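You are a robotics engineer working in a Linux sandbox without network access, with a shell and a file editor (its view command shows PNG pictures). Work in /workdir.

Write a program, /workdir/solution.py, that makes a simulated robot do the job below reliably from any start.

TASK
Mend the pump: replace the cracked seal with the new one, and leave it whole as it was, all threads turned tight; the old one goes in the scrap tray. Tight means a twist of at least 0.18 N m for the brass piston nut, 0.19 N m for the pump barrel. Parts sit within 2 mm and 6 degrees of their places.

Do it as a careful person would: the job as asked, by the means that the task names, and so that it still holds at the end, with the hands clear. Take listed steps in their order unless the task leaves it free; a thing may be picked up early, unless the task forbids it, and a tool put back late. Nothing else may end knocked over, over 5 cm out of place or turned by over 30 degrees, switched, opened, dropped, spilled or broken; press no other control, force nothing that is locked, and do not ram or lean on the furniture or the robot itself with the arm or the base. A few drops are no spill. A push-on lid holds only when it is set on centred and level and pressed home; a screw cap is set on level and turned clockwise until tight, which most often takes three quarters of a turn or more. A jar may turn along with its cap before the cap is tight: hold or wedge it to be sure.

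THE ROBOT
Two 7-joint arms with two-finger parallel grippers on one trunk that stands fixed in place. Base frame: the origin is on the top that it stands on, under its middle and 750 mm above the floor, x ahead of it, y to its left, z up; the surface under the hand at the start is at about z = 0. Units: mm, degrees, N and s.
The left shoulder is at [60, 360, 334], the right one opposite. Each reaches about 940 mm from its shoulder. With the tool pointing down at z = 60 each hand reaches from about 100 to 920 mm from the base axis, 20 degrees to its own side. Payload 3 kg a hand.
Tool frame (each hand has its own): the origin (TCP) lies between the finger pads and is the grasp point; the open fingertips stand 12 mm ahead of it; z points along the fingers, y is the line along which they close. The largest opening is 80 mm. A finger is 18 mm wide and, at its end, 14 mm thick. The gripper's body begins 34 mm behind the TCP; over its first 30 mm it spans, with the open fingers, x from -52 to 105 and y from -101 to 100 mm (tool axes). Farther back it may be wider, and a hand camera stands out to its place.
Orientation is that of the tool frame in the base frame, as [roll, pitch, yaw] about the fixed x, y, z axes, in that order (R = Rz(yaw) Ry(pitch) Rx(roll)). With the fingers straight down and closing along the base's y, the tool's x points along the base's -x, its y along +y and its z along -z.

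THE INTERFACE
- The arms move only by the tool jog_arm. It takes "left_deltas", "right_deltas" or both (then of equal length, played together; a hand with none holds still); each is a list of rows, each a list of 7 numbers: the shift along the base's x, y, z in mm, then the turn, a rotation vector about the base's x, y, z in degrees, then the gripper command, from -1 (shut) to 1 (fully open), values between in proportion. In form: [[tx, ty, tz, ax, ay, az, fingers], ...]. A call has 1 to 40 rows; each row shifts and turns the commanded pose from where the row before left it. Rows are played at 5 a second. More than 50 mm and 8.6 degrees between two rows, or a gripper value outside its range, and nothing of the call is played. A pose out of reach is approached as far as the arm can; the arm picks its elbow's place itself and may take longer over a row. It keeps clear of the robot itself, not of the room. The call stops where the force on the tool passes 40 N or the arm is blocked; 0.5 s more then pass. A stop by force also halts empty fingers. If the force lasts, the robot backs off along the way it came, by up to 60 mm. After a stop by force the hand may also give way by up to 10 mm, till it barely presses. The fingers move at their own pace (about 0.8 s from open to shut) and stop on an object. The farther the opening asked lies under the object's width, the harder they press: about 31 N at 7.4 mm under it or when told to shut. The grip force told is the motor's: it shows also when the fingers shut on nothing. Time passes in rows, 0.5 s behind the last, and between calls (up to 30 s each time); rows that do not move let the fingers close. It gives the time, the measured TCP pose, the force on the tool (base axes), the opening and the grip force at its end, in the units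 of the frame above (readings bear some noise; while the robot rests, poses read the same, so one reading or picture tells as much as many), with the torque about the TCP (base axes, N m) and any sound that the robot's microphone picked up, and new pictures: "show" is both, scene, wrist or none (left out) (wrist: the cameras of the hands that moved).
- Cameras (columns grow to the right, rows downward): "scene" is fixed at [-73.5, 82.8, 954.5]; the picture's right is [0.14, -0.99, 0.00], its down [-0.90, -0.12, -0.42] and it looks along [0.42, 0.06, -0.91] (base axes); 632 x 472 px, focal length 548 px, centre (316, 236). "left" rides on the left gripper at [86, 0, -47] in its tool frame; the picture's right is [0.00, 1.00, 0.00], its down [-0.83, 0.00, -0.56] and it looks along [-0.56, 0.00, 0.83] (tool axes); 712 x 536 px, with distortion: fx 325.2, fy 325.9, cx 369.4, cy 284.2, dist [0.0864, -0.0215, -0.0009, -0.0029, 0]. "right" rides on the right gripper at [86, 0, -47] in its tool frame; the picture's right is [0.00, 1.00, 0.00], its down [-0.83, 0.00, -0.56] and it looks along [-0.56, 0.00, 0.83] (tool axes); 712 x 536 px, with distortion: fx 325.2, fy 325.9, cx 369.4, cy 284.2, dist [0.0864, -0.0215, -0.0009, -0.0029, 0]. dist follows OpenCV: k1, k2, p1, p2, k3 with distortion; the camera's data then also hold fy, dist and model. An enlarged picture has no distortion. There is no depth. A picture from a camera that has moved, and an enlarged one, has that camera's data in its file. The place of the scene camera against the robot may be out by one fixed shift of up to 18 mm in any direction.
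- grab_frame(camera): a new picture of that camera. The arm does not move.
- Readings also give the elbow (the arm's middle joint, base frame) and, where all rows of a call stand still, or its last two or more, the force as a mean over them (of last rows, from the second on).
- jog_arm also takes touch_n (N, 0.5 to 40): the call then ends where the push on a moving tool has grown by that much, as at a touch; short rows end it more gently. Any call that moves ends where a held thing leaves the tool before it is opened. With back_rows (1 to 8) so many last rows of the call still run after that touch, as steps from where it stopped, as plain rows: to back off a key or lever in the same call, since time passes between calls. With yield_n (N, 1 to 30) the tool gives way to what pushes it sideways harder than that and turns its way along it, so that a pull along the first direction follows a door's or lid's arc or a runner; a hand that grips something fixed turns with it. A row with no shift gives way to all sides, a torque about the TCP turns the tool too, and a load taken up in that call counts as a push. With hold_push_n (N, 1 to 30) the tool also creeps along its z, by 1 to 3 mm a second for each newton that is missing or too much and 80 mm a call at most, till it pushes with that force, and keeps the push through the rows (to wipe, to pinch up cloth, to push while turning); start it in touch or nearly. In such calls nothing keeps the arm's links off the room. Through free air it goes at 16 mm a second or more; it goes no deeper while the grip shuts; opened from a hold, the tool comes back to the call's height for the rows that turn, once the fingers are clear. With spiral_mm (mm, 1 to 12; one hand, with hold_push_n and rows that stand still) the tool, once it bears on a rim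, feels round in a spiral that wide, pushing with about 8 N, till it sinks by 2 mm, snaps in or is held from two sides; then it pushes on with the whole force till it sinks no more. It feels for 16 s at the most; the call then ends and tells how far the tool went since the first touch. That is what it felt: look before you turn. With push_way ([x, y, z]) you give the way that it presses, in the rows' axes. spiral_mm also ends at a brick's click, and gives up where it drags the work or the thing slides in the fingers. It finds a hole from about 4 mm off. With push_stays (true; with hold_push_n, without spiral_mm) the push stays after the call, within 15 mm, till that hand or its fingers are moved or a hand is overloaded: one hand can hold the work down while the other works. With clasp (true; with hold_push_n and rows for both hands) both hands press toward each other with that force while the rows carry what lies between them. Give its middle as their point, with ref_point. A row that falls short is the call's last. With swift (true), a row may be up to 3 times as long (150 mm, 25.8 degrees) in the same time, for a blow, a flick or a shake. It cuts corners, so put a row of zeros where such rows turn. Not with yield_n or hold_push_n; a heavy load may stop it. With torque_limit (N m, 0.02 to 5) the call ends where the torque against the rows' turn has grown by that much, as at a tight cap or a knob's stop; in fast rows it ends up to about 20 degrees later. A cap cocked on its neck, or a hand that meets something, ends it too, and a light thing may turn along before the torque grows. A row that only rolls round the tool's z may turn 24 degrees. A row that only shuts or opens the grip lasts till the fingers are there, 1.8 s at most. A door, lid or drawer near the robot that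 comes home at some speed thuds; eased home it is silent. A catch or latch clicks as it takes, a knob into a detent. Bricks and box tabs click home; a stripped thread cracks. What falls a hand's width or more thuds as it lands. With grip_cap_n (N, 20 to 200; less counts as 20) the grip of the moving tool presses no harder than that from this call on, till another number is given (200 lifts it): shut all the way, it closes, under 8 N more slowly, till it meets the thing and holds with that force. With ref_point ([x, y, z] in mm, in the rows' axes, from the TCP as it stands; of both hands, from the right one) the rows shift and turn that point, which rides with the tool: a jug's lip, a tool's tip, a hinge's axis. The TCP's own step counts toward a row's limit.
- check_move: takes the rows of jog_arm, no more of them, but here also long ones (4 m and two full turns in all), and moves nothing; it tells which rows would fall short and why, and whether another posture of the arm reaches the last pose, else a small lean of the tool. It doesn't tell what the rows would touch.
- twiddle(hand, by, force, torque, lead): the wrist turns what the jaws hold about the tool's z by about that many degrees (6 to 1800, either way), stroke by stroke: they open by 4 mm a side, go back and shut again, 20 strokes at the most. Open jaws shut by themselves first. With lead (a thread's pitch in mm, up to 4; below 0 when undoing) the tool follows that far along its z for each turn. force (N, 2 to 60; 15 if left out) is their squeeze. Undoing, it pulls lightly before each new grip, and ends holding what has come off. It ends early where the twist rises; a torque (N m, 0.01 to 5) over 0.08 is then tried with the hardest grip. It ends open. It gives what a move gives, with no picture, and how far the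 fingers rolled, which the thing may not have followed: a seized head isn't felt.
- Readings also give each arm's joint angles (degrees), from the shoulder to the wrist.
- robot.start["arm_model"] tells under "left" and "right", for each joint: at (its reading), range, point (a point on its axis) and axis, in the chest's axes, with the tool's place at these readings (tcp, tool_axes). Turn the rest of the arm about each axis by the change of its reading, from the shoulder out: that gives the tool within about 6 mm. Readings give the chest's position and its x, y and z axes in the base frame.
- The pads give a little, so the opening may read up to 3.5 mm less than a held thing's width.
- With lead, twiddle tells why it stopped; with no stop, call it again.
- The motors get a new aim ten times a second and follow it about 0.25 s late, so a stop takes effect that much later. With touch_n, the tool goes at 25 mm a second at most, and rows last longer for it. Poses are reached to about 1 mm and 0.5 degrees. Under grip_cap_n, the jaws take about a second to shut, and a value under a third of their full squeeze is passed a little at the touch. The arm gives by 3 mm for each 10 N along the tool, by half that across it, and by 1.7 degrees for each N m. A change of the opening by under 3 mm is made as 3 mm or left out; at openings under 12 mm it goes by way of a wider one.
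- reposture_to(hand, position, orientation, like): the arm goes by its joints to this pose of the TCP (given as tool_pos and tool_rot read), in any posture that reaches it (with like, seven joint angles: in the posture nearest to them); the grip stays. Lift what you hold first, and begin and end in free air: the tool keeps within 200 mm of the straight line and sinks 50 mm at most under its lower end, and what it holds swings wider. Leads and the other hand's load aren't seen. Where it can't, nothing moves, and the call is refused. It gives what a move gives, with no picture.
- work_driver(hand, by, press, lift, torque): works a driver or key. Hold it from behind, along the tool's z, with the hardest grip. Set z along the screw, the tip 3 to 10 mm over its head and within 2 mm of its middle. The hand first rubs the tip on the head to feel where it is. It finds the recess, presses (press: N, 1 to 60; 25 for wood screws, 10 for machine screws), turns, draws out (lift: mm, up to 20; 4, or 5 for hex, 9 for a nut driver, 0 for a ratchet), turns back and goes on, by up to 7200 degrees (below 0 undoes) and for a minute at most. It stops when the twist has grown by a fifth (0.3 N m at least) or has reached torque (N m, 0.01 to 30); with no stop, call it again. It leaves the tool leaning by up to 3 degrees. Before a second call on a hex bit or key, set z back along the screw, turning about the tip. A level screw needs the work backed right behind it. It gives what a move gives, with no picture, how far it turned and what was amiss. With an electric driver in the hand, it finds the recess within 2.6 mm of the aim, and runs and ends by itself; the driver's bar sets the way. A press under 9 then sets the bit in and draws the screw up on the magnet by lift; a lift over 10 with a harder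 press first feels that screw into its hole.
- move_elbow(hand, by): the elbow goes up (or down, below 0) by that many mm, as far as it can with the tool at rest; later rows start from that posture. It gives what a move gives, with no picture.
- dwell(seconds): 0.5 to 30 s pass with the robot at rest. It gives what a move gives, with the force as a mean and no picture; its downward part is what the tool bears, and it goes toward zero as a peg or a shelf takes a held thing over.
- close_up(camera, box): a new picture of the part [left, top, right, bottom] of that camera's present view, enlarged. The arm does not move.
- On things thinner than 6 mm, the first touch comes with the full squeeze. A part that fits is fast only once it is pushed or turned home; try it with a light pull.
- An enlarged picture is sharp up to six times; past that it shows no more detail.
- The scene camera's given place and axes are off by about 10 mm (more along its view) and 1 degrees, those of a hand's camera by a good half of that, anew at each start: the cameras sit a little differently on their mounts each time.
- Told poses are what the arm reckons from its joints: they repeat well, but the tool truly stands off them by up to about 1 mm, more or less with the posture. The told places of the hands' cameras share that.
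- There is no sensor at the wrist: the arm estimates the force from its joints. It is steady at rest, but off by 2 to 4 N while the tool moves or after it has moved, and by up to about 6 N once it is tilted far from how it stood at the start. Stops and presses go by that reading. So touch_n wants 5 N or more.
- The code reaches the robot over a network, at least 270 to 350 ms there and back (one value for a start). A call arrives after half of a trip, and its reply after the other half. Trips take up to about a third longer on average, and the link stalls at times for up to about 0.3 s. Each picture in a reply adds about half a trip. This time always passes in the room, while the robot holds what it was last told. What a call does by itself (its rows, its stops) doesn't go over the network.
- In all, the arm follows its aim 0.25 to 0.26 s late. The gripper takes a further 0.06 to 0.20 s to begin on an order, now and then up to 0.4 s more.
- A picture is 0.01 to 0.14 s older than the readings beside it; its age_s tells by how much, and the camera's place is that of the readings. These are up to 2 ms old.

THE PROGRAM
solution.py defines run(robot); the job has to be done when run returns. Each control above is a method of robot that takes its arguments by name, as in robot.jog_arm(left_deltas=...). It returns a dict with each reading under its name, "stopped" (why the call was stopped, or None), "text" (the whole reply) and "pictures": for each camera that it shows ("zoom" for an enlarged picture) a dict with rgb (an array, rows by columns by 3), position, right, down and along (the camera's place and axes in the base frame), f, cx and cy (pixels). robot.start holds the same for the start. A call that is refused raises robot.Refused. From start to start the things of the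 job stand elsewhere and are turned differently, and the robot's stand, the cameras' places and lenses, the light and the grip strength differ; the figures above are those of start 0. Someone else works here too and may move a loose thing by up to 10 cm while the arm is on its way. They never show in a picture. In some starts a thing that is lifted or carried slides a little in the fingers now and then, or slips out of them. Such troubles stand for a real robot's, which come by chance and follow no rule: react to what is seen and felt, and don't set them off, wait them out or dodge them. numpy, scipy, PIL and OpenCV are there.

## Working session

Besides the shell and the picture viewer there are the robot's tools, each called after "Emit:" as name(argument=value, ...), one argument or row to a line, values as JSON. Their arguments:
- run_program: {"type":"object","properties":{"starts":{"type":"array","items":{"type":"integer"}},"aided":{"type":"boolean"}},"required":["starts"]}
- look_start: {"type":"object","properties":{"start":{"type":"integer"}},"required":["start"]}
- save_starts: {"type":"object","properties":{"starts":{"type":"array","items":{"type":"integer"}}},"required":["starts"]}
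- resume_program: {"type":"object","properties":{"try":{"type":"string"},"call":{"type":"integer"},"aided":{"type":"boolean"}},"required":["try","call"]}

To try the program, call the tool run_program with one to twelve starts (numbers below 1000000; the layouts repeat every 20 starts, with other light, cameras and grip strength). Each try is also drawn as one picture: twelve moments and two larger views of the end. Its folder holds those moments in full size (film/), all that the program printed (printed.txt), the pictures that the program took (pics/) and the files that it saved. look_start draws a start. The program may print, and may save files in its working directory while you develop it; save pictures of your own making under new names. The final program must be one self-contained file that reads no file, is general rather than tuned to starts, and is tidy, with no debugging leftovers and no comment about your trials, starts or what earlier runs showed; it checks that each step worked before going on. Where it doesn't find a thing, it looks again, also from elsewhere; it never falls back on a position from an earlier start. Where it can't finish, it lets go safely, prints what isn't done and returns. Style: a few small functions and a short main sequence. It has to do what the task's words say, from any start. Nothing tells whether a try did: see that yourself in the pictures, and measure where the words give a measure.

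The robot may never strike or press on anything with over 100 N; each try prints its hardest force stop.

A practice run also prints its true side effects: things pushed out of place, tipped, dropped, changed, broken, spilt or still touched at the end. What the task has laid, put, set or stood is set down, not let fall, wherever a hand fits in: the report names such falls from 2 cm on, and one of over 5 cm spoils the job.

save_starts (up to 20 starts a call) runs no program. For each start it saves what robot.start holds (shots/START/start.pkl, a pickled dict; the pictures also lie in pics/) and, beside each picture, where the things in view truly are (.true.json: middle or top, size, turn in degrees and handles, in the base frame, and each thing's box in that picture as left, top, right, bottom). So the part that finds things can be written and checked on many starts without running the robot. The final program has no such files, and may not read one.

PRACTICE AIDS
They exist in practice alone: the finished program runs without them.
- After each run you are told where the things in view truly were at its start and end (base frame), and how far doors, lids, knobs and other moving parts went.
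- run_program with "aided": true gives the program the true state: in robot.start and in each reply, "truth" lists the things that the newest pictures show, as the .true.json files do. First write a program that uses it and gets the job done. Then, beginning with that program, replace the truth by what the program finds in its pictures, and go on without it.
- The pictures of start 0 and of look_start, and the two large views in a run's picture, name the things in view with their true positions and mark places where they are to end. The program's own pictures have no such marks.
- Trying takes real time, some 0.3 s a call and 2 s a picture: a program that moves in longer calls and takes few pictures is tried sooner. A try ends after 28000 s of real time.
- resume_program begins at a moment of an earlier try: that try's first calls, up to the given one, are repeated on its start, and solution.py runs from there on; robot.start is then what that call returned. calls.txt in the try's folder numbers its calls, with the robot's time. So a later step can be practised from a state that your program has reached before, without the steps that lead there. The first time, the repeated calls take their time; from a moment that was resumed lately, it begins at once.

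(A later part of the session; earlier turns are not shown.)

```bash
cd /workdir && ls && ls dev runs | head -100 && wc -l dev/*.py && sed -n 1,330p dev/core.py
```

```text
__pycache__
dev
lib.py
mont.py
pics
runs
shots
solution.py
start0
tmp
dev:
build.py
core.py
core_v0.py
debug.py
fix1.npy
fix15.npy
fix18.npy
prof.py
prof2.py
t_dims.py
t_fit.py
t_map.py
vis.py

runs:
002_start1
003_start1
004_start1
005_start1
006_start1
006_start2
007_start1
008_start1
009_start12
009_start14
009_start16
009_start2
009_start6
009_start9
010_start0
010_start1
010_start3
010_start4
010_start5
010_start7
010_start8
011_start1
011_start15
011_start18
012_start1
012_start18
013_start15
013_start18
013_start3
014_start1
014_start14
014_start2
014_start3
    5 dev/build.py
  976 dev/core.py
  240 dev/core_v0.py
   95 dev/debug.py
   36 dev/prof.py
   35 dev/prof2.py
   27 dev/t_dims.py
   42 dev/t_fit.py
   42 dev/t_map.py
   61 dev/vis.py
 1559 total
"""Mend the foot pump: swap its cracked seal for the new one and screw it together again.

Lengths are in mm and angles in degrees, in the robot's base frame. A part's place is that
of its foot, the middle of the end that it stands on.
"""
from dataclasses import dataclass
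from itertools import groupby, product
from typing import NamedTuple

import cv2
import numpy as np
from scipy import ndimage
from scipy.optimize import least_squares, minimize
from scipy.spatial.transform import Rotation


# ---------------------------------------------------------------- the parts

@dataclass(frozen=True)
class Part:
    """A turned part, told by (radius, height) pairs."""
    name: str
    colour: str
    profile: tuple       # its half section
    rings: tuple         # its circular edges
    walls: tuple         # its upright outer faces: (radius, from, to)
    width: float         # across the place where it is gripped
    grip: float          # the TCP's height over its foot
    seat: float          # its foot's height in the whole pump
    pitch: float = 0.0
    thread: float = 0.0  # how far over its seat it rests when unscrewed
    tight: float = 0.0   # the least twist that counts as tight, N m
    squeeze: float = 0   # a grip that slips well before its thread is harmed, N

    @property
    def radius(self):
        return max(r for r, _ in self.profile)

    @property
    def height(self):
        return max(z for _, z in self.profile)


CUP = ((3.3, 0), (21.3, 0), (22, 1.1), (22.3, 11.7), (21, 14), (19.6, 14), (18.4, 3), (3.3, 3))
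CUP_RINGS = ((22, 1.1), (22.3, 11.7), (21, 14), (19.6, 14), (3.3, 3))
OLD = Part('cracked seal', 'grey', CUP, CUP_RINGS, (), width=44, grip=14.5, seat=87)
NEW = Part('new seal', 'orange', CUP, CUP_RINGS, (), width=44, grip=14.5, seat=87)
NUT = Part('nut', 'yellow',
           ((0, 0), (17, 0), (17, 2.7), (6, 2.7), (6, 15), (12.1, 15), (12.1, 26), (0, 26)),
           ((17.1, 0.5), (17.1, 2.8), (12.1, 15), (12.1, 26), (3.1, 26), (3.1, 0)), ((12.1, 15, 26),),
           width=24, grip=25, seat=90, pitch=1, thread=6, tight=0.18, squeeze=33)
BARREL = Part('barrel', 'blue',
              ((0, 0), (25.5, 0), (25.5, 93.5), (23, 96), (3, 96), (3, 108), (0, 108)),
              ((25.5, 0), (25.5, 93.5), (23, 96)), ((25.5, 0, 93.5),),
              width=51, grip=87, seat=30, pitch=2, thread=5.5, tight=0.19, squeeze=20)
STUD_TOP = 103
TRAY_FLOOR = 4
TRAY_SIZE = (100, 120)
LOW_THINGS = 27          # the pump's frame and the tray are no higher than this
LEAFLET_TOP, LEAFLET_SLOPE = 270, 2.1
GAP = 14                 # the open fingers are this much wider than the part
SURE = 0.62              # a part counts as seen if this share of its outline shows
TRIES = 6

# Bounds on log(red / green) and log(green / blue), less those of the bench's wood.
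COLOURS = {'wood': ((-0.09, -0.14), (0.10, 0.16)),
           'blue': ((-3.0, -3.0), (-0.38, -0.5)),
           'orange': ((0.10, -0.02), (0.45, 1.0)),
           'yellow': ((-0.2, 0.18), (0.2, 3.0)),
           'grey': ((-0.45, -0.65), (-0.11, -0.17))}

CELL, LEVEL = 3.0, 5.0
GRID = np.dstack(np.meshgrid(np.arange(-90, 630, CELL), np.arange(-390, 390, CELL), 0.0, indexing='ij'))
UP = np.array([0.0, 0.0, 1.0])
UPRIGHT = Rotation.identity()
DOWNWARD = Rotation.from_euler('y', 180, degrees=True)


class Mishap(Exception):
    """A step went wrong and may be tried again."""


class Stuck(Exception):
    """The job can't go on."""


def unit(vectors):
    return vectors / np.linalg.norm(vectors, axis=-1, keepdims=True)


def apart(a, b):
    """The level distance between places."""
    return np.linalg.norm(np.asarray(a)[..., :2] - np.asarray(b)[..., :2], axis=-1)


def at_height(place, z):
    return np.array([place[0], place[1], z], float)


def about(axis, angle):
    return Rotation.from_euler(axis, angle, degrees=True)


class Pose(NamedTuple):
    """The tool pointing down, then leaning away from its camera by tilt and turned by yaw."""
    place: np.ndarray
    yaw: float
    tilt: float = 0.0

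    @property
    def turn(self):
        return about('z', self.yaw) * about('y', self.tilt) * DOWNWARD

    def at(self, z):
        return self._replace(place=at_height(self.place, z))

    def raised(self, by):
        return self._replace(place=self.place + by * UP)


class Sighting(NamedTuple):
    """Where a part is, and the share of its outline that bore that out."""
    foot: np.ndarray
    lean: Rotation = UPRIGHT
    quality: float = 0.0


def waypoints(poses, shift, turn):
    """Poses along straight lines through these, at most shift and turn apart."""
    path = []
    for a, b in zip(poses, poses[1:]):
        count = max(np.linalg.norm(b.place - a.place) / shift, np.hypot(b.yaw - a.yaw, b.tilt - a.tilt) / turn)
        for share in np.linspace(0, 1, int(count) + 2)[1:]:
            path.append(Pose(*(p + share * (q - p) for p, q in zip(a, b))))
    return path


# ---------------------------------------------------------------- pictures

def sample(image, pixels):
    """The image's values at these pixels; zero outside it."""
    flat = pixels.reshape(-1, pixels.shape[-2], 2).astype(np.float32)
    values = cv2.remap(image, flat, None, cv2.INTER_LINEAR)
    return values.reshape(pixels.shape[:-1] + image.shape[2:])


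class View:
    """A picture, with its camera's place put right by fix: a shift and a turn in its own axes."""

    def __init__(self, picture, fix):
        self.picture = picture
        told = np.array([picture['right'], picture['down'], picture['along']], float)
        self.origin = picture['position'] + fix[:3] @ told
        self.axes = Rotation.from_rotvec(fix[3:], degrees=True).as_matrix() @ told
        self.size = np.array(picture['rgb'].shape[1::-1])

    def local(self, points):
        return (points - self.origin) @ self.axes.T

    def pixels(self, points):
        lens, local = self.picture, self.local(points)
        x, y = np.moveaxis(local[..., :2] / np.maximum(local[..., 2:], 1), -1, 0)
        if 'dist' in lens:
            k1, k2, p1, p2, k3 = lens['dist']
            r2 = np.minimum(x * x + y * y, 3)
            bend = 1 + r2 * (k1 + r2 * (k2 + r2 * k3)) + 2 * p1 * y + 2 * p2 * x
            x, y = x * bend + p2 * r2, y * bend + p1 * r2
        return np.stack([lens['cx'] + lens['f'] * x, lens['cy'] + lens.get('fy', lens['f']) * y], -1)

    def shows(self, points):
        pixels = self.pixels(points)
        return ((pixels > 2) & (pixels < self.size - 3)).all(-1)

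    def shades(self, blur):
        """Log brightness, log(red / green) and log(green / blue)."""
        r, g, b = np.moveaxis(np.log(self.picture['rgb'].astype(np.float32) + 4), -1, 0)
        return cv2.GaussianBlur(np.dstack([(r + g + b) / 3, r - g, g - b]), (0, 0), blur)

    def slopes(self, blur):
        """The structure tensor (xx, xy, yy) of the shades."""
        shades = self.shades(blur)
        gx, gy = (cv2.Sobel(shades, -1, *way) * (blur / 8) for way in ((1, 0), (0, 1)))
        return np.dstack([(gx * gx).sum(-1), (gx * gy).sum(-1), (gy * gy).sum(-1)])

    def tints(self, height):
        """The colour ratios over the bench's grid, seen as if it lay at this height."""
        return sample(self.shades(1.0), self.pixels(GRID + height * UP))[..., 1:]

    def mask(self, colour, wood, height):
        """The grid's cells that show this colour."""
        low, high = COLOURS[colour]
        tints = self.tints(height) - wood
        return ((tints > low) & (tints < high)).all(-1) & self.shows(GRID + height * UP)


def wood_tint(view):
    tints = view.tints(0)[apart(GRID, (200, 0)) < 220]
    return np.median(tints[tints[:, 1] > 0.22], axis=0)


def blobs(mask, least, most):
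    """The grid's places in each patch of the mask whose area lies within these bounds."""
    labels, count = ndimage.label(ndimage.binary_opening(ndimage.binary_closing(mask)))
    patches = (GRID[labels == label] for label in range(1, count + 1))
    return [patch for patch in patches if least < len(patch) * CELL ** 2 < most]


def outline(part, eye):
    """Points and tangents of the part's edges that show from eye, all in the part's own frame."""
    points, tangents = [], []
    for r, z in part.rings:
        a = np.linspace(0, 2 * np.pi, int(24 + 2.5 * r), endpoint=False)
        points.append(np.c_[r * np.cos(a), r * np.sin(a), z + 0 * a])
        tangents.append(np.c_[-np.sin(a), np.cos(a), 0 * a])
    for (r, low, high), side in product(part.walls, (-1, 1)):
        if np.hypot(*eye[:2]) > r:
            a = np.arctan2(eye[1], eye[0]) + side * np.arccos(r / np.hypot(*eye[:2]))
            rise = np.outer(np.arange(low, high, 3.0), UP)
            points.append(rise + [r * np.cos(a), r * np.sin(a), 0])
            tangents.append(0 * rise + UP)
    points, tangents = np.vstack(points), np.vstack(tangents)
    section = cv2.fillPoly(np.zeros((1200, 320), np.uint8), [np.int32(np.array(part.profile) * 10)], 1)
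    section = cv2.erode(section, np.ones((5, 5)))
    rays = points[:, None] + unit(eye - points)[:, None] * np.arange(0.5, 110, 0.7)[:, None]
    hidden = sample(section, 10 * np.dstack([np.hypot(rays[..., 0], rays[..., 1]), rays[..., 2]])).any(1)
    return points[~hidden], tangents[~hidden]


def edge_contrast(slopes, pixels, tangents):
    """How fast the picture changes across and along the given edge directions."""
    xx, xy, yy = np.moveaxis(sample(slopes, pixels), -1, 0)
    u, v = tangents.T
    along = np.maximum(xx * u * u + 2 * xy * u * v + yy * v * v, 0)
    return np.sqrt(np.maximum(xx + yy - along, 0)), np.sqrt(along)


def fit(view, part, guess, reach, may_lean=False):
    """Lay the part's outline on the picture's edges, within about reach (x, y, z) of the guess."""
    foot, lean = guess.foot, guess.lean
    free = np.r_[np.array(reach) > 0, may_lean, may_lean]
    middle = part.height / 2 * UP
    scale = view.picture['f'] / view.local(foot + lean.apply(middle))[2]
    for blur, span in ((0.8, reach), (0.35, np.minimum(reach, 3)), (0.2, np.zeros(3))):
        slopes = view.slopes(max(blur * scale, 1.2))
        points, tangents = outline(part, lean.inv().apply(view.origin - foot))
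        pixels = view.pixels(foot + lean.apply(points))
        tangents = unit(view.pixels(foot + lean.apply(points + 0.1 * tangents)) - pixels)

        def worth(places):
            across, along = edge_contrast(slopes, view.pixels(places), tangents)
            return (np.sqrt(across + 0.002) - np.sqrt(along + 0.002)).mean(-1)

        def moved(values):
            step = np.zeros(5)
            step[free] = values
            turned = lean * Rotation.from_rotvec([*step[3:], 0], degrees=True)
            return foot + step[:3] + lean.apply(middle) - turned.apply(middle), turned

        def cost(values):
            place, turned = moved(values)
            return -worth(place + turned.apply(points))

        counts = 2 * np.ceil(np.array(span) / blur / (1.5, 1.5, 2.2)).astype(int) + 1
        feet = foot + np.array(list(product(*(np.linspace(-r, r, n) for r, n in zip(span, counts)))))
        batches = np.array_split(feet, len(feet) // 900 + 1)
        foot = feet[np.concatenate([worth(some[:, None] + lean.apply(points)) for some in batches]).argmax()]
        simplex = np.vstack([np.zeros(free.sum()), np.eye(free.sum()) * blur * 1.5])
        foot, lean = moved(minimize(cost, simplex[0], method='Nelder-Mead',
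                                    options=dict(initial_simplex=simplex, xatol=0.03, fatol=1e-4)).x)
    places = foot + lean.apply(points)
    across, along = edge_contrast(slopes, view.pixels(places), tangents)
    shown = view.shows(places)
    quality = (across > 2 * along + 0.008)[shown].sum() / max(shown.sum(), 0.6 * len(shown))
    return Sighting(foot, lean, quality)


def camera_fix(pictures, foot):
    """The camera's true seat on its mount and the barrel's foot, from pictures of it on the pump."""
    fix, top = np.zeros(6), 96 * UP
    for _ in range(2):
        views = [View(picture, fix) for picture in pictures]
        sightings = [fit(view, BARREL, Sighting(foot), (10, 10, 10)) for view in views]
        if min(sighting.quality for sighting in sightings) < SURE:
            raise Mishap('the barrel was not seen well')
        seen = [view.local(sighting.foot + top) for view, sighting in zip(views, sightings)]

        def misfit(values):
            errors = [values[:3] / 5, values[3:6] / 0.4]
            for picture, local in zip(pictures, seen):
                error = View(picture, values[:6]).local(at_height(values[6:], BARREL.seat) + top) - local
                depth = error @ unit(local)
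                errors += [(error - depth * unit(local)) / 0.3, [depth / 0.6]]
            return np.concatenate(errors)

        values = least_squares(misfit, np.r_[fix, foot[:2]]).x
        fix, foot = values[:6], at_height(values[6:], BARREL.seat)
    return fix, foot


# ---------------------------------------------------------------- an arm

class Arm:
    """One arm, with its hand and its hand's camera."""

    def __init__(self, robot, side):
        self.robot, self.side, self.reply = robot, side, robot.start
        self.sign = 1 if side == 'left' else -1
        self.shoulder = np.add(robot.start['arm_model'][side]['point'][0], robot.start['chest position'])
        self.lookout = Pose(np.array([290.0, 200 * self.sign, 400]), -90 * self.sign)
        self.fingers = 1.0
        self.fix, self.wood, self.wide = np.zeros(6), None, None

    def reading(self, name):
        return np.array(self.reply[f'{self.side}_{name}'])

    @property
    def turn(self):
        return Rotation.from_euler('xyz', self.reading('tool_rot'), degrees=True)

    @property
    def pose(self):
        """The measured pose; the last joint tells how far round its yaw is wound."""
        place, (x, y, z) = self.reading('tool_pos'), self.turn.as_matrix().T
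        yaw, tilt = np.degrees([np.arctan2(-y[0], y[1]), np.arctan2(x[2], -z[2])])
        wound = self.bearing(place) + self.sign * self.reading('joint angles')[6]
        return Pose(place, yaw + 360 * np.round((wound - yaw) / 360), tilt)

    def bearing(self, place):
        return np.degrees(np.arctan2(place[1] - self.shoulder[1], place[0] - self.shoulder[0]))
```

```bash
cd /workdir && sed -n 330,680p dev/core.py
```

```text
    def yaws(self, place):
        """The yaws that the wrist takes with ease over this place."""
        return self.bearing(place) - 55 * self.sign + np.linspace(-130, 130, 21)

    def near(self, place, z):
        """The nearest place at height z that isn't cramped against the shoulder."""
        outward = at_height(place - self.shoulder, 0)
        return at_height(place, z) + unit(outward) * max(340 - np.linalg.norm(outward), 0)

    def rows(self, poses, shift=45, turn=7.5):
        """Rows that lead from where the tool is through the poses."""
        path = waypoints([self.pose, *poses], shift, turn)
        places = [self.pose.place] + [pose.place for pose in path]
        turns = [self.turn] + [pose.turn for pose in path]
        return [[*(q - p), *(b * a.inv()).as_rotvec(degrees=True), self.fingers]
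                for p, q, a, b in zip(places, places[1:], turns, turns[1:])]

    def roll_rows(self, angle, step=23.5):
        count = int(abs(angle) / step) + 1
        return [[0, 0, 0, 0, 0, angle / count, self.fingers]] * count

    def rise_rows(self, by, count=1):
        return [[0, 0, by / count, 0, 0, 0, self.fingers]] * count

    def finger_rows(self, width):
        self.fingers = min(width / 40 - 1, 1)
        return self.rise_rows(0)

    def jog(self, rows, **options):
        """Play the rows; tell whether they ended at the touch or the feeling round that was asked."""
        rows = np.array(rows, float).tolist()
        for first in range(0, len(rows), 40):
            self.reply = self.robot.jog_arm(**{f'{self.side}_deltas': rows[first:first + 40]}, **options)
            stopped = self.reply['stopped']
            if stopped and ('as was asked' in stopped or 'spiral_mm' in options):
                return True
            if stopped or 'out of reach' in self.reply['text']:
                raise Mishap(stopped or f'the {self.side} arm fell short')
        return False

    def move(self, *poses):
        self.jog(self.rows(poses))

    def creep(self, pose, force):
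        """Go slowly to the pose; tell whether a touch ended that."""
        return self.jog(self.rows([pose], shift=3.5), touch_n=force)

    def settle(self, pose):
        for _ in range(2):
            if apart(self.pose.place, pose.place) > 0.5:
                self.move(pose)

    def open(self, width):
        self.jog(self.finger_rows(width))

    def holds(self, part):
        return self.fingers < -0.9 and abs(self.reading('width') - part.width) < 4

    def reaches(self, poses):
        reply = self.robot.check_move(**{f'{self.side}_deltas': np.array(self.rows(poses, 200, 45)).tolist()})
        return 'every row is in reach' in reply['text']

    def park(self):
        """Up and out to its own side, where it is in nobody's way."""
        x, y, _ = self.pose.place
        self.move(self.pose._replace(place=np.array([max(x, 300), y, 400]), tilt=0),
                  self.lookout._replace(place=np.array([330.0, 520 * self.sign, 400])))

    def glance(self):
        """A whole picture of the hand's camera."""
        view = View(self.robot.grab_frame(camera=self.side)['pictures'][self.side], self.fix)
        self.wide = view, self.pose.place, self.turn
        return view

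    def close_up(self, part, guess, margin):
        """An enlarged picture of where the part is thought to be; None if that is out of view."""
        view, place, turn = self.wide
        corners = np.array(list(product((-1, 1), repeat=3))) * ([part.radius] * 2 + [part.height / 2])
        corners = guess.foot + guess.lean.apply(corners + margin * np.sign(corners) + part.height / 2 * UP)
        corners = place + (turn * self.turn.inv()).apply(corners - self.pose.place)
        if not view.shows(corners.mean(0)):
            return None
        pixels = view.pixels(corners)
        middle, half = (pixels.max(0) + pixels.min(0)) / 2, np.maximum(np.ptp(pixels, axis=0) / 2, (60, 45))
        box = np.clip([middle - half, middle + half], 0, view.size).astype(int).ravel().tolist()
        return View(self.robot.close_up(camera=self.side, box=box)['pictures']['zoom'], self.fix)

    def inspect(self, part, guess, reach, may_lean=False):
        """The part as seen within reach of the guess, or None."""
        view = self.close_up(part, guess, max(reach))
        seen = view and fit(view, part, guess, reach, may_lean)
        if seen and seen.quality > SURE and (np.abs(seen.foot - guess.foot) < np.add(reach, 4)).all():
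            return seen
        return None


# ---------------------------------------------------------------- the bench

def cells(points):
    return np.clip(np.round((points[..., :2] - GRID[0, 0, :2]) / CELL), 0, np.array(GRID.shape[:2]) - 1).astype(int)


def hand_points(opening):
    """Points on the fingers, the body and the camera, in the tool's frame."""
    points = [(x, side * (opening / 2 + y), z) for x, side in product((-9, 9), (-1, 1))
              for y, z in ((0, 12), (14, 12), (20, -10), (26, -30))]
    points += [(x, y, z) for half, z in ((19, -34), (33, -62))
               for x, y in product((-half, 0, half), np.linspace(-101, 101, 15))]
    points += product((-52, -36), np.linspace(-32, 32, 5), (-34, -64))
    points += product(np.linspace(35, 108, 6), (-13, 13), (-34, -64))
    return np.array(points, float)


class Bench:
    """What has been seen of the bench and of the things on it."""

    def __init__(self):
        self.bare = np.zeros(GRID.shape[:2], bool)
        self.pump = None     # a place on its axis
        self.tray = None     # its rim's corners
        self.parts = {}      # part: Sighting

    def on_pump(self, part):
        foot = self.parts[part].foot
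        return apart(foot, self.pump) < 8 and foot[2] > LOW_THINGS - 2

    def pump_top(self):
        return max([STUD_TOP] + [seen.foot[2] + part.height for part, seen in self.parts.items() if self.on_pump(part)])

    def in_tray(self, part):
        corners = self.tray[:, :2].astype(np.float32)
        return cv2.pointPolygonTest(corners, self.parts[part].foot[:2].tolist(), True) > 15

    def note(self, view, wood):
        """Take in where this view shows bare wood."""
        self.bare |= ndimage.binary_opening(ndimage.binary_closing(view.mask('wood', wood, 0)), iterations=2)

    def under_tray(self):
        cover = np.zeros(self.bare.shape, np.uint8)
        if self.tray is not None:
            cv2.fillPoly(cover, [cells(self.tray)[:, ::-1].astype(np.int32)], 1)
        return cover > 0

    def heights(self):
        """How high the things stand over each cell, but for the pump's parts.

        What is wide and stands behind the pump is the leaflet, which leans back.
        """
        tray = self.under_tray()
        behind = ~self.bare & ~tray & (GRID[..., 0] > self.pump[0] + 50)
        leaflet = np.logical_or.accumulate(ndimage.binary_opening(behind, np.ones((25, 25))))
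        low = (~self.bare | tray) & ~ndimage.binary_erosion(tray, iterations=2)
        return np.clip(LEAFLET_SLOPE * CELL * leaflet.cumsum(0), LOW_THINGS * low, LEAFLET_TOP)

    def room(self, aim=None):
        """For each level and cell, how far it is to the nearest thing but the one that stands at aim."""
        heights = self.heights()
        stands = [(self.pump, BARREL.radius, self.pump_top())]
        stands += [(seen.foot, part.radius, part.height) for part, seen in self.parts.items() if not self.on_pump(part)]
        for place, radius, top in stands:
            aimed = aim is not None and apart(place, aim) < 15
            heights[apart(GRID, place) < radius + 6 * aimed] = 0 if aimed else top
        return CELL * np.minimum([cv2.distanceTransform((heights <= level).astype(np.uint8), cv2.DIST_L2, 5)
                                  for level in np.arange(0, LEAFLET_TOP + LEVEL, LEVEL)], 100)

    def free_spots(self, part, arms):
        """Bare places to set the part down on, the handiest first."""
        room = self.room()
        others = [self.tray.mean(0)] + [seen.foot for other, seen in self.parts.items() if other is not part]
        wanted = [(room[0], part.radius + 35), (room[int(50 / LEVEL)], 110), (apart(GRID, (0, 0)), 210)]
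        wanted += [(apart(GRID, other), 70 + 0.7 * part.height) for other in others]
        wanted += [(-np.abs(apart(GRID, arm.shoulder) - 500), -140) for arm in arms]
        cost = 0.5 * apart(GRID, self.pump) + 2 * sum(np.maximum(least - value, 0) for value, least in wanted)
        cost[(room[0] < part.radius + 18) | self.under_tray()] = np.inf
        while np.isfinite(cost).any():
            spot = GRID[np.unravel_index(cost.argmin(), cost.shape)]
            yield spot
            cost[apart(GRID, spot) < 40] = np.inf


def clearance(room, points, poses):
    """How near the hand's points come to anything in these poses."""
    points = np.vstack([pose.place + pose.turn.apply(points) for pose in poses])
    if points[:, 2].min() < -1:
        return 0.0
    rows, columns = cells(points).T
    return room[np.clip(points[:, 2] // LEVEL, 0, len(room) - 1).astype(int), rows, columns].min()


# ---------------------------------------------------------------- handling things

class Hold(NamedTuple):
    """A part in the hand: its foot in the tool's frame, and the tool's tilt that sets it upright."""
    part: Part
    foot: np.ndarray
    tilt: float

    def pose(self, foot, yaw):
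        pose = Pose(foot, yaw, self.tilt)
        return pose._replace(place=foot - pose.turn.apply(self.foot))


def usual_hold(part, tilt=0.0):
    grip = part.grip + 0.1 * abs(tilt)
    return Hold(part, Pose(UP, 0, tilt).turn.inv().apply(-grip * UP), tilt)


class Fitter:
    """Both arms at the bench; one works while the other is parked."""

    def __init__(self, robot):
        self.arms = [Arm(robot, 'left'), Arm(robot, 'right')]
        self.bench = Bench()
        self.arm = self.main = self.hold = None

    def use(self, arm):
        if arm is not self.arm:
            for idle in [self.arm] if self.arm else self.arms:
                idle.park()
            self.arm = arm
            arm.move(arm.lookout)
        return arm

    def turns(self):
        """The arms, the one at work first."""
        return sorted(self.arms, key=lambda arm: arm is not self.arm)

    def route(self, pose):
        """The way up, over everything and down to the pose."""
        here = self.arm.pose
        load = 0 if self.hold is None else np.linalg.norm(self.hold.foot)
        tallest = max([self.bench.pump_top()] + [part.height for part in self.bench.parts if not self.bench.on_pump(part)])
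        travel = max(tallest + max(load, 14) + 12, 150)
        return [here.at(max(here.place[2], travel)), pose.at(max(pose.place[2], travel)), pose]

    def stance(self, hold, foot):
        """The roomiest pose that the working arm reaches with the part held at foot, or None."""
        arm, room = self.arm, self.bench.room(foot)
        points = hand_points(hold.part.width + GAP)
        options = []
        for yaw in arm.yaws(foot):
            route = self.route(hold.pose(foot, yaw))
            gap = clearance(room, points, waypoints(route, 30, 30))
            options.append((min(gap, 25) - 0.02 * abs(yaw - arm.pose.yaw), gap, route))
        options.sort(key=lambda option: -option[0])
        return next((route[-1] for _, gap, route in options if gap > 2 and arm.reaches(route)), None)

    def free_spot(self, hold, arms):
        for _, spot in zip(range(8), self.bench.free_spots(hold.part, arms)):
            if self.stance(hold, spot):
                return spot
        raise Mishap(f'there is no room for the {hold.part.name}')

    # -- looking

    def glance(self):
        view = self.arm.glance()
        self.bench.note(view, self.arm.wood)
        return view

    def vantages(self, place):
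        """Bring a camera over the place, if there is one, and then to one lookout after another."""
        for arm in self.turns():
            spots = [] if place is None else [(place, 170), (place, 280)]
            spots += [(arm.lookout.place, 400), ((300, 0, 0), 330)]
            for (spot, z), side in product(spots, (0, 1)):
                self.use(arm)
                spot = arm.near(spot, z)
                yaws = arm.yaws(spot)
                nearest = yaws[np.abs(yaws - arm.pose.yaw).argmin()]
                route = self.route(Pose(spot, yaws[(np.searchsorted(yaws, nearest) + 10 * side) % len(yaws)]))
                clear = clearance(self.bench.room(), hand_points(80), waypoints(route, 30, 30)) > 5
                if clear and arm.reaches(route):
                    arm.move(*route)
                    yield

    def guesses(self, part):
        """Where the part may be: where it was, on the pump, or wherever its colour shows."""
        if part in self.bench.parts:
            yield self.bench.parts[part], (7, 7, 6)
        if part is not NEW or OLD not in self.bench.parts or not self.bench.on_pump(OLD):
            yield Sighting(at_height(self.bench.pump, part.seat + part.thread)), (3, 3, 7)
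        area = 4 * part.radius ** 2
        patches = blobs(self.glance().mask(part.colour, self.arm.wood, part.height / 2), 0.2 * area, 5 * area)
        heights = self.bench.heights()
        for patch in sorted(patches, key=lambda patch: apart(patch.mean(0), self.bench.pump)):
            if heights[tuple(cells(patch.mean(0)))] < 80:
                yield Sighting(patch.mean(0) + 2 * UP), (12, 12, 0)

    def look_for(self, part):
        """Look for the part from where the hand is; tell whether it was seen."""
        for guess, reach in self.guesses(part):
            seen = self.arm.inspect(part, guess, reach)
            if seen:
                self.bench.parts[part] = seen
                return True
        return False

    def locate(self, part):
        last = self.bench.parts.get(part)
        if not any(self.look_for(part) for _ in self.vantages(last and last.foot)):
            raise Stuck(f'the {part.name} is nowhere to be seen')

    def look_for_tray(self):
        for patch in blobs(self.glance().mask('yellow', self.arm.wood, 13), 7000, 20000):
            middle, sides, angle = cv2.minAreaRect(patch[:, :2].astype(np.float32))
            if np.abs(np.sort(sides) - TRAY_SIZE - 12).max() < 22:
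                sides = TRAY_SIZE if sides[0] < sides[1] else TRAY_SIZE[::-1]
                self.bench.tray = np.c_[cv2.boxPoints((middle, sides, angle)), np.full(4, TRAY_FLOOR)]
                return True
        return False

    def locate_tray(self):
        last = None if self.bench.tray is None else self.bench.tray.mean(0)
        if not any(self.look_for_tray() for _ in self.vantages(last)):
            raise Stuck('the scrap tray is nowhere to be seen')

    def barrel_in_view(self):
        """The barrel's foot on the pump, roughly, as seen from high up."""
        arm = self.arm
        for aside in ((0, 0, 0), (0, -200 * arm.sign, 0), (60, 100 * arm.sign, 40)):
            arm.move(arm.lookout._replace(place=arm.lookout.place + aside))
            view = arm.glance()
            arm.wood = wood_tint(view)
            patches = blobs(view.mask('blue', arm.wood, BARREL.seat + 48), 1200, 16000)
            for patch in sorted(patches, key=len, reverse=True):
                seen = arm.inspect(BARREL, Sighting(at_height(patch.mean(0), BARREL.seat)), (20, 20, 0))
                if seen:
                    return seen.foot, view
        raise Stuck('the pump is nowhere to be seen')

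    def calibrate(self, arm):
        """Find the pump, and from it how the arm's camera sits."""
        self.use(arm)
        foot, overview = self.barrel_in_view()
        pictures = []
        for z, side in ((250, 1), (170, 1), (170, -1)):
            place = arm.near(foot, z)
            arm.move(Pose(place, arm.bearing(place) - arm.sign * (45 + 90 * side)))
            pictures.append(arm.close_up(BARREL, Sighting(foot), 12).picture)
        arm.fix, arm.pump = camera_fix(pictures, foot)
        self.bench.pump = arm.pump
        self.bench.parts[BARREL] = Sighting(arm.pump)
        self.bench.note(View(overview.picture, arm.fix), arm.wood)
        arm.move(arm.pose.at(250), arm.lookout)
        self.glance()

    # -- picking up and setting down

    def foot_of(self, part):
```

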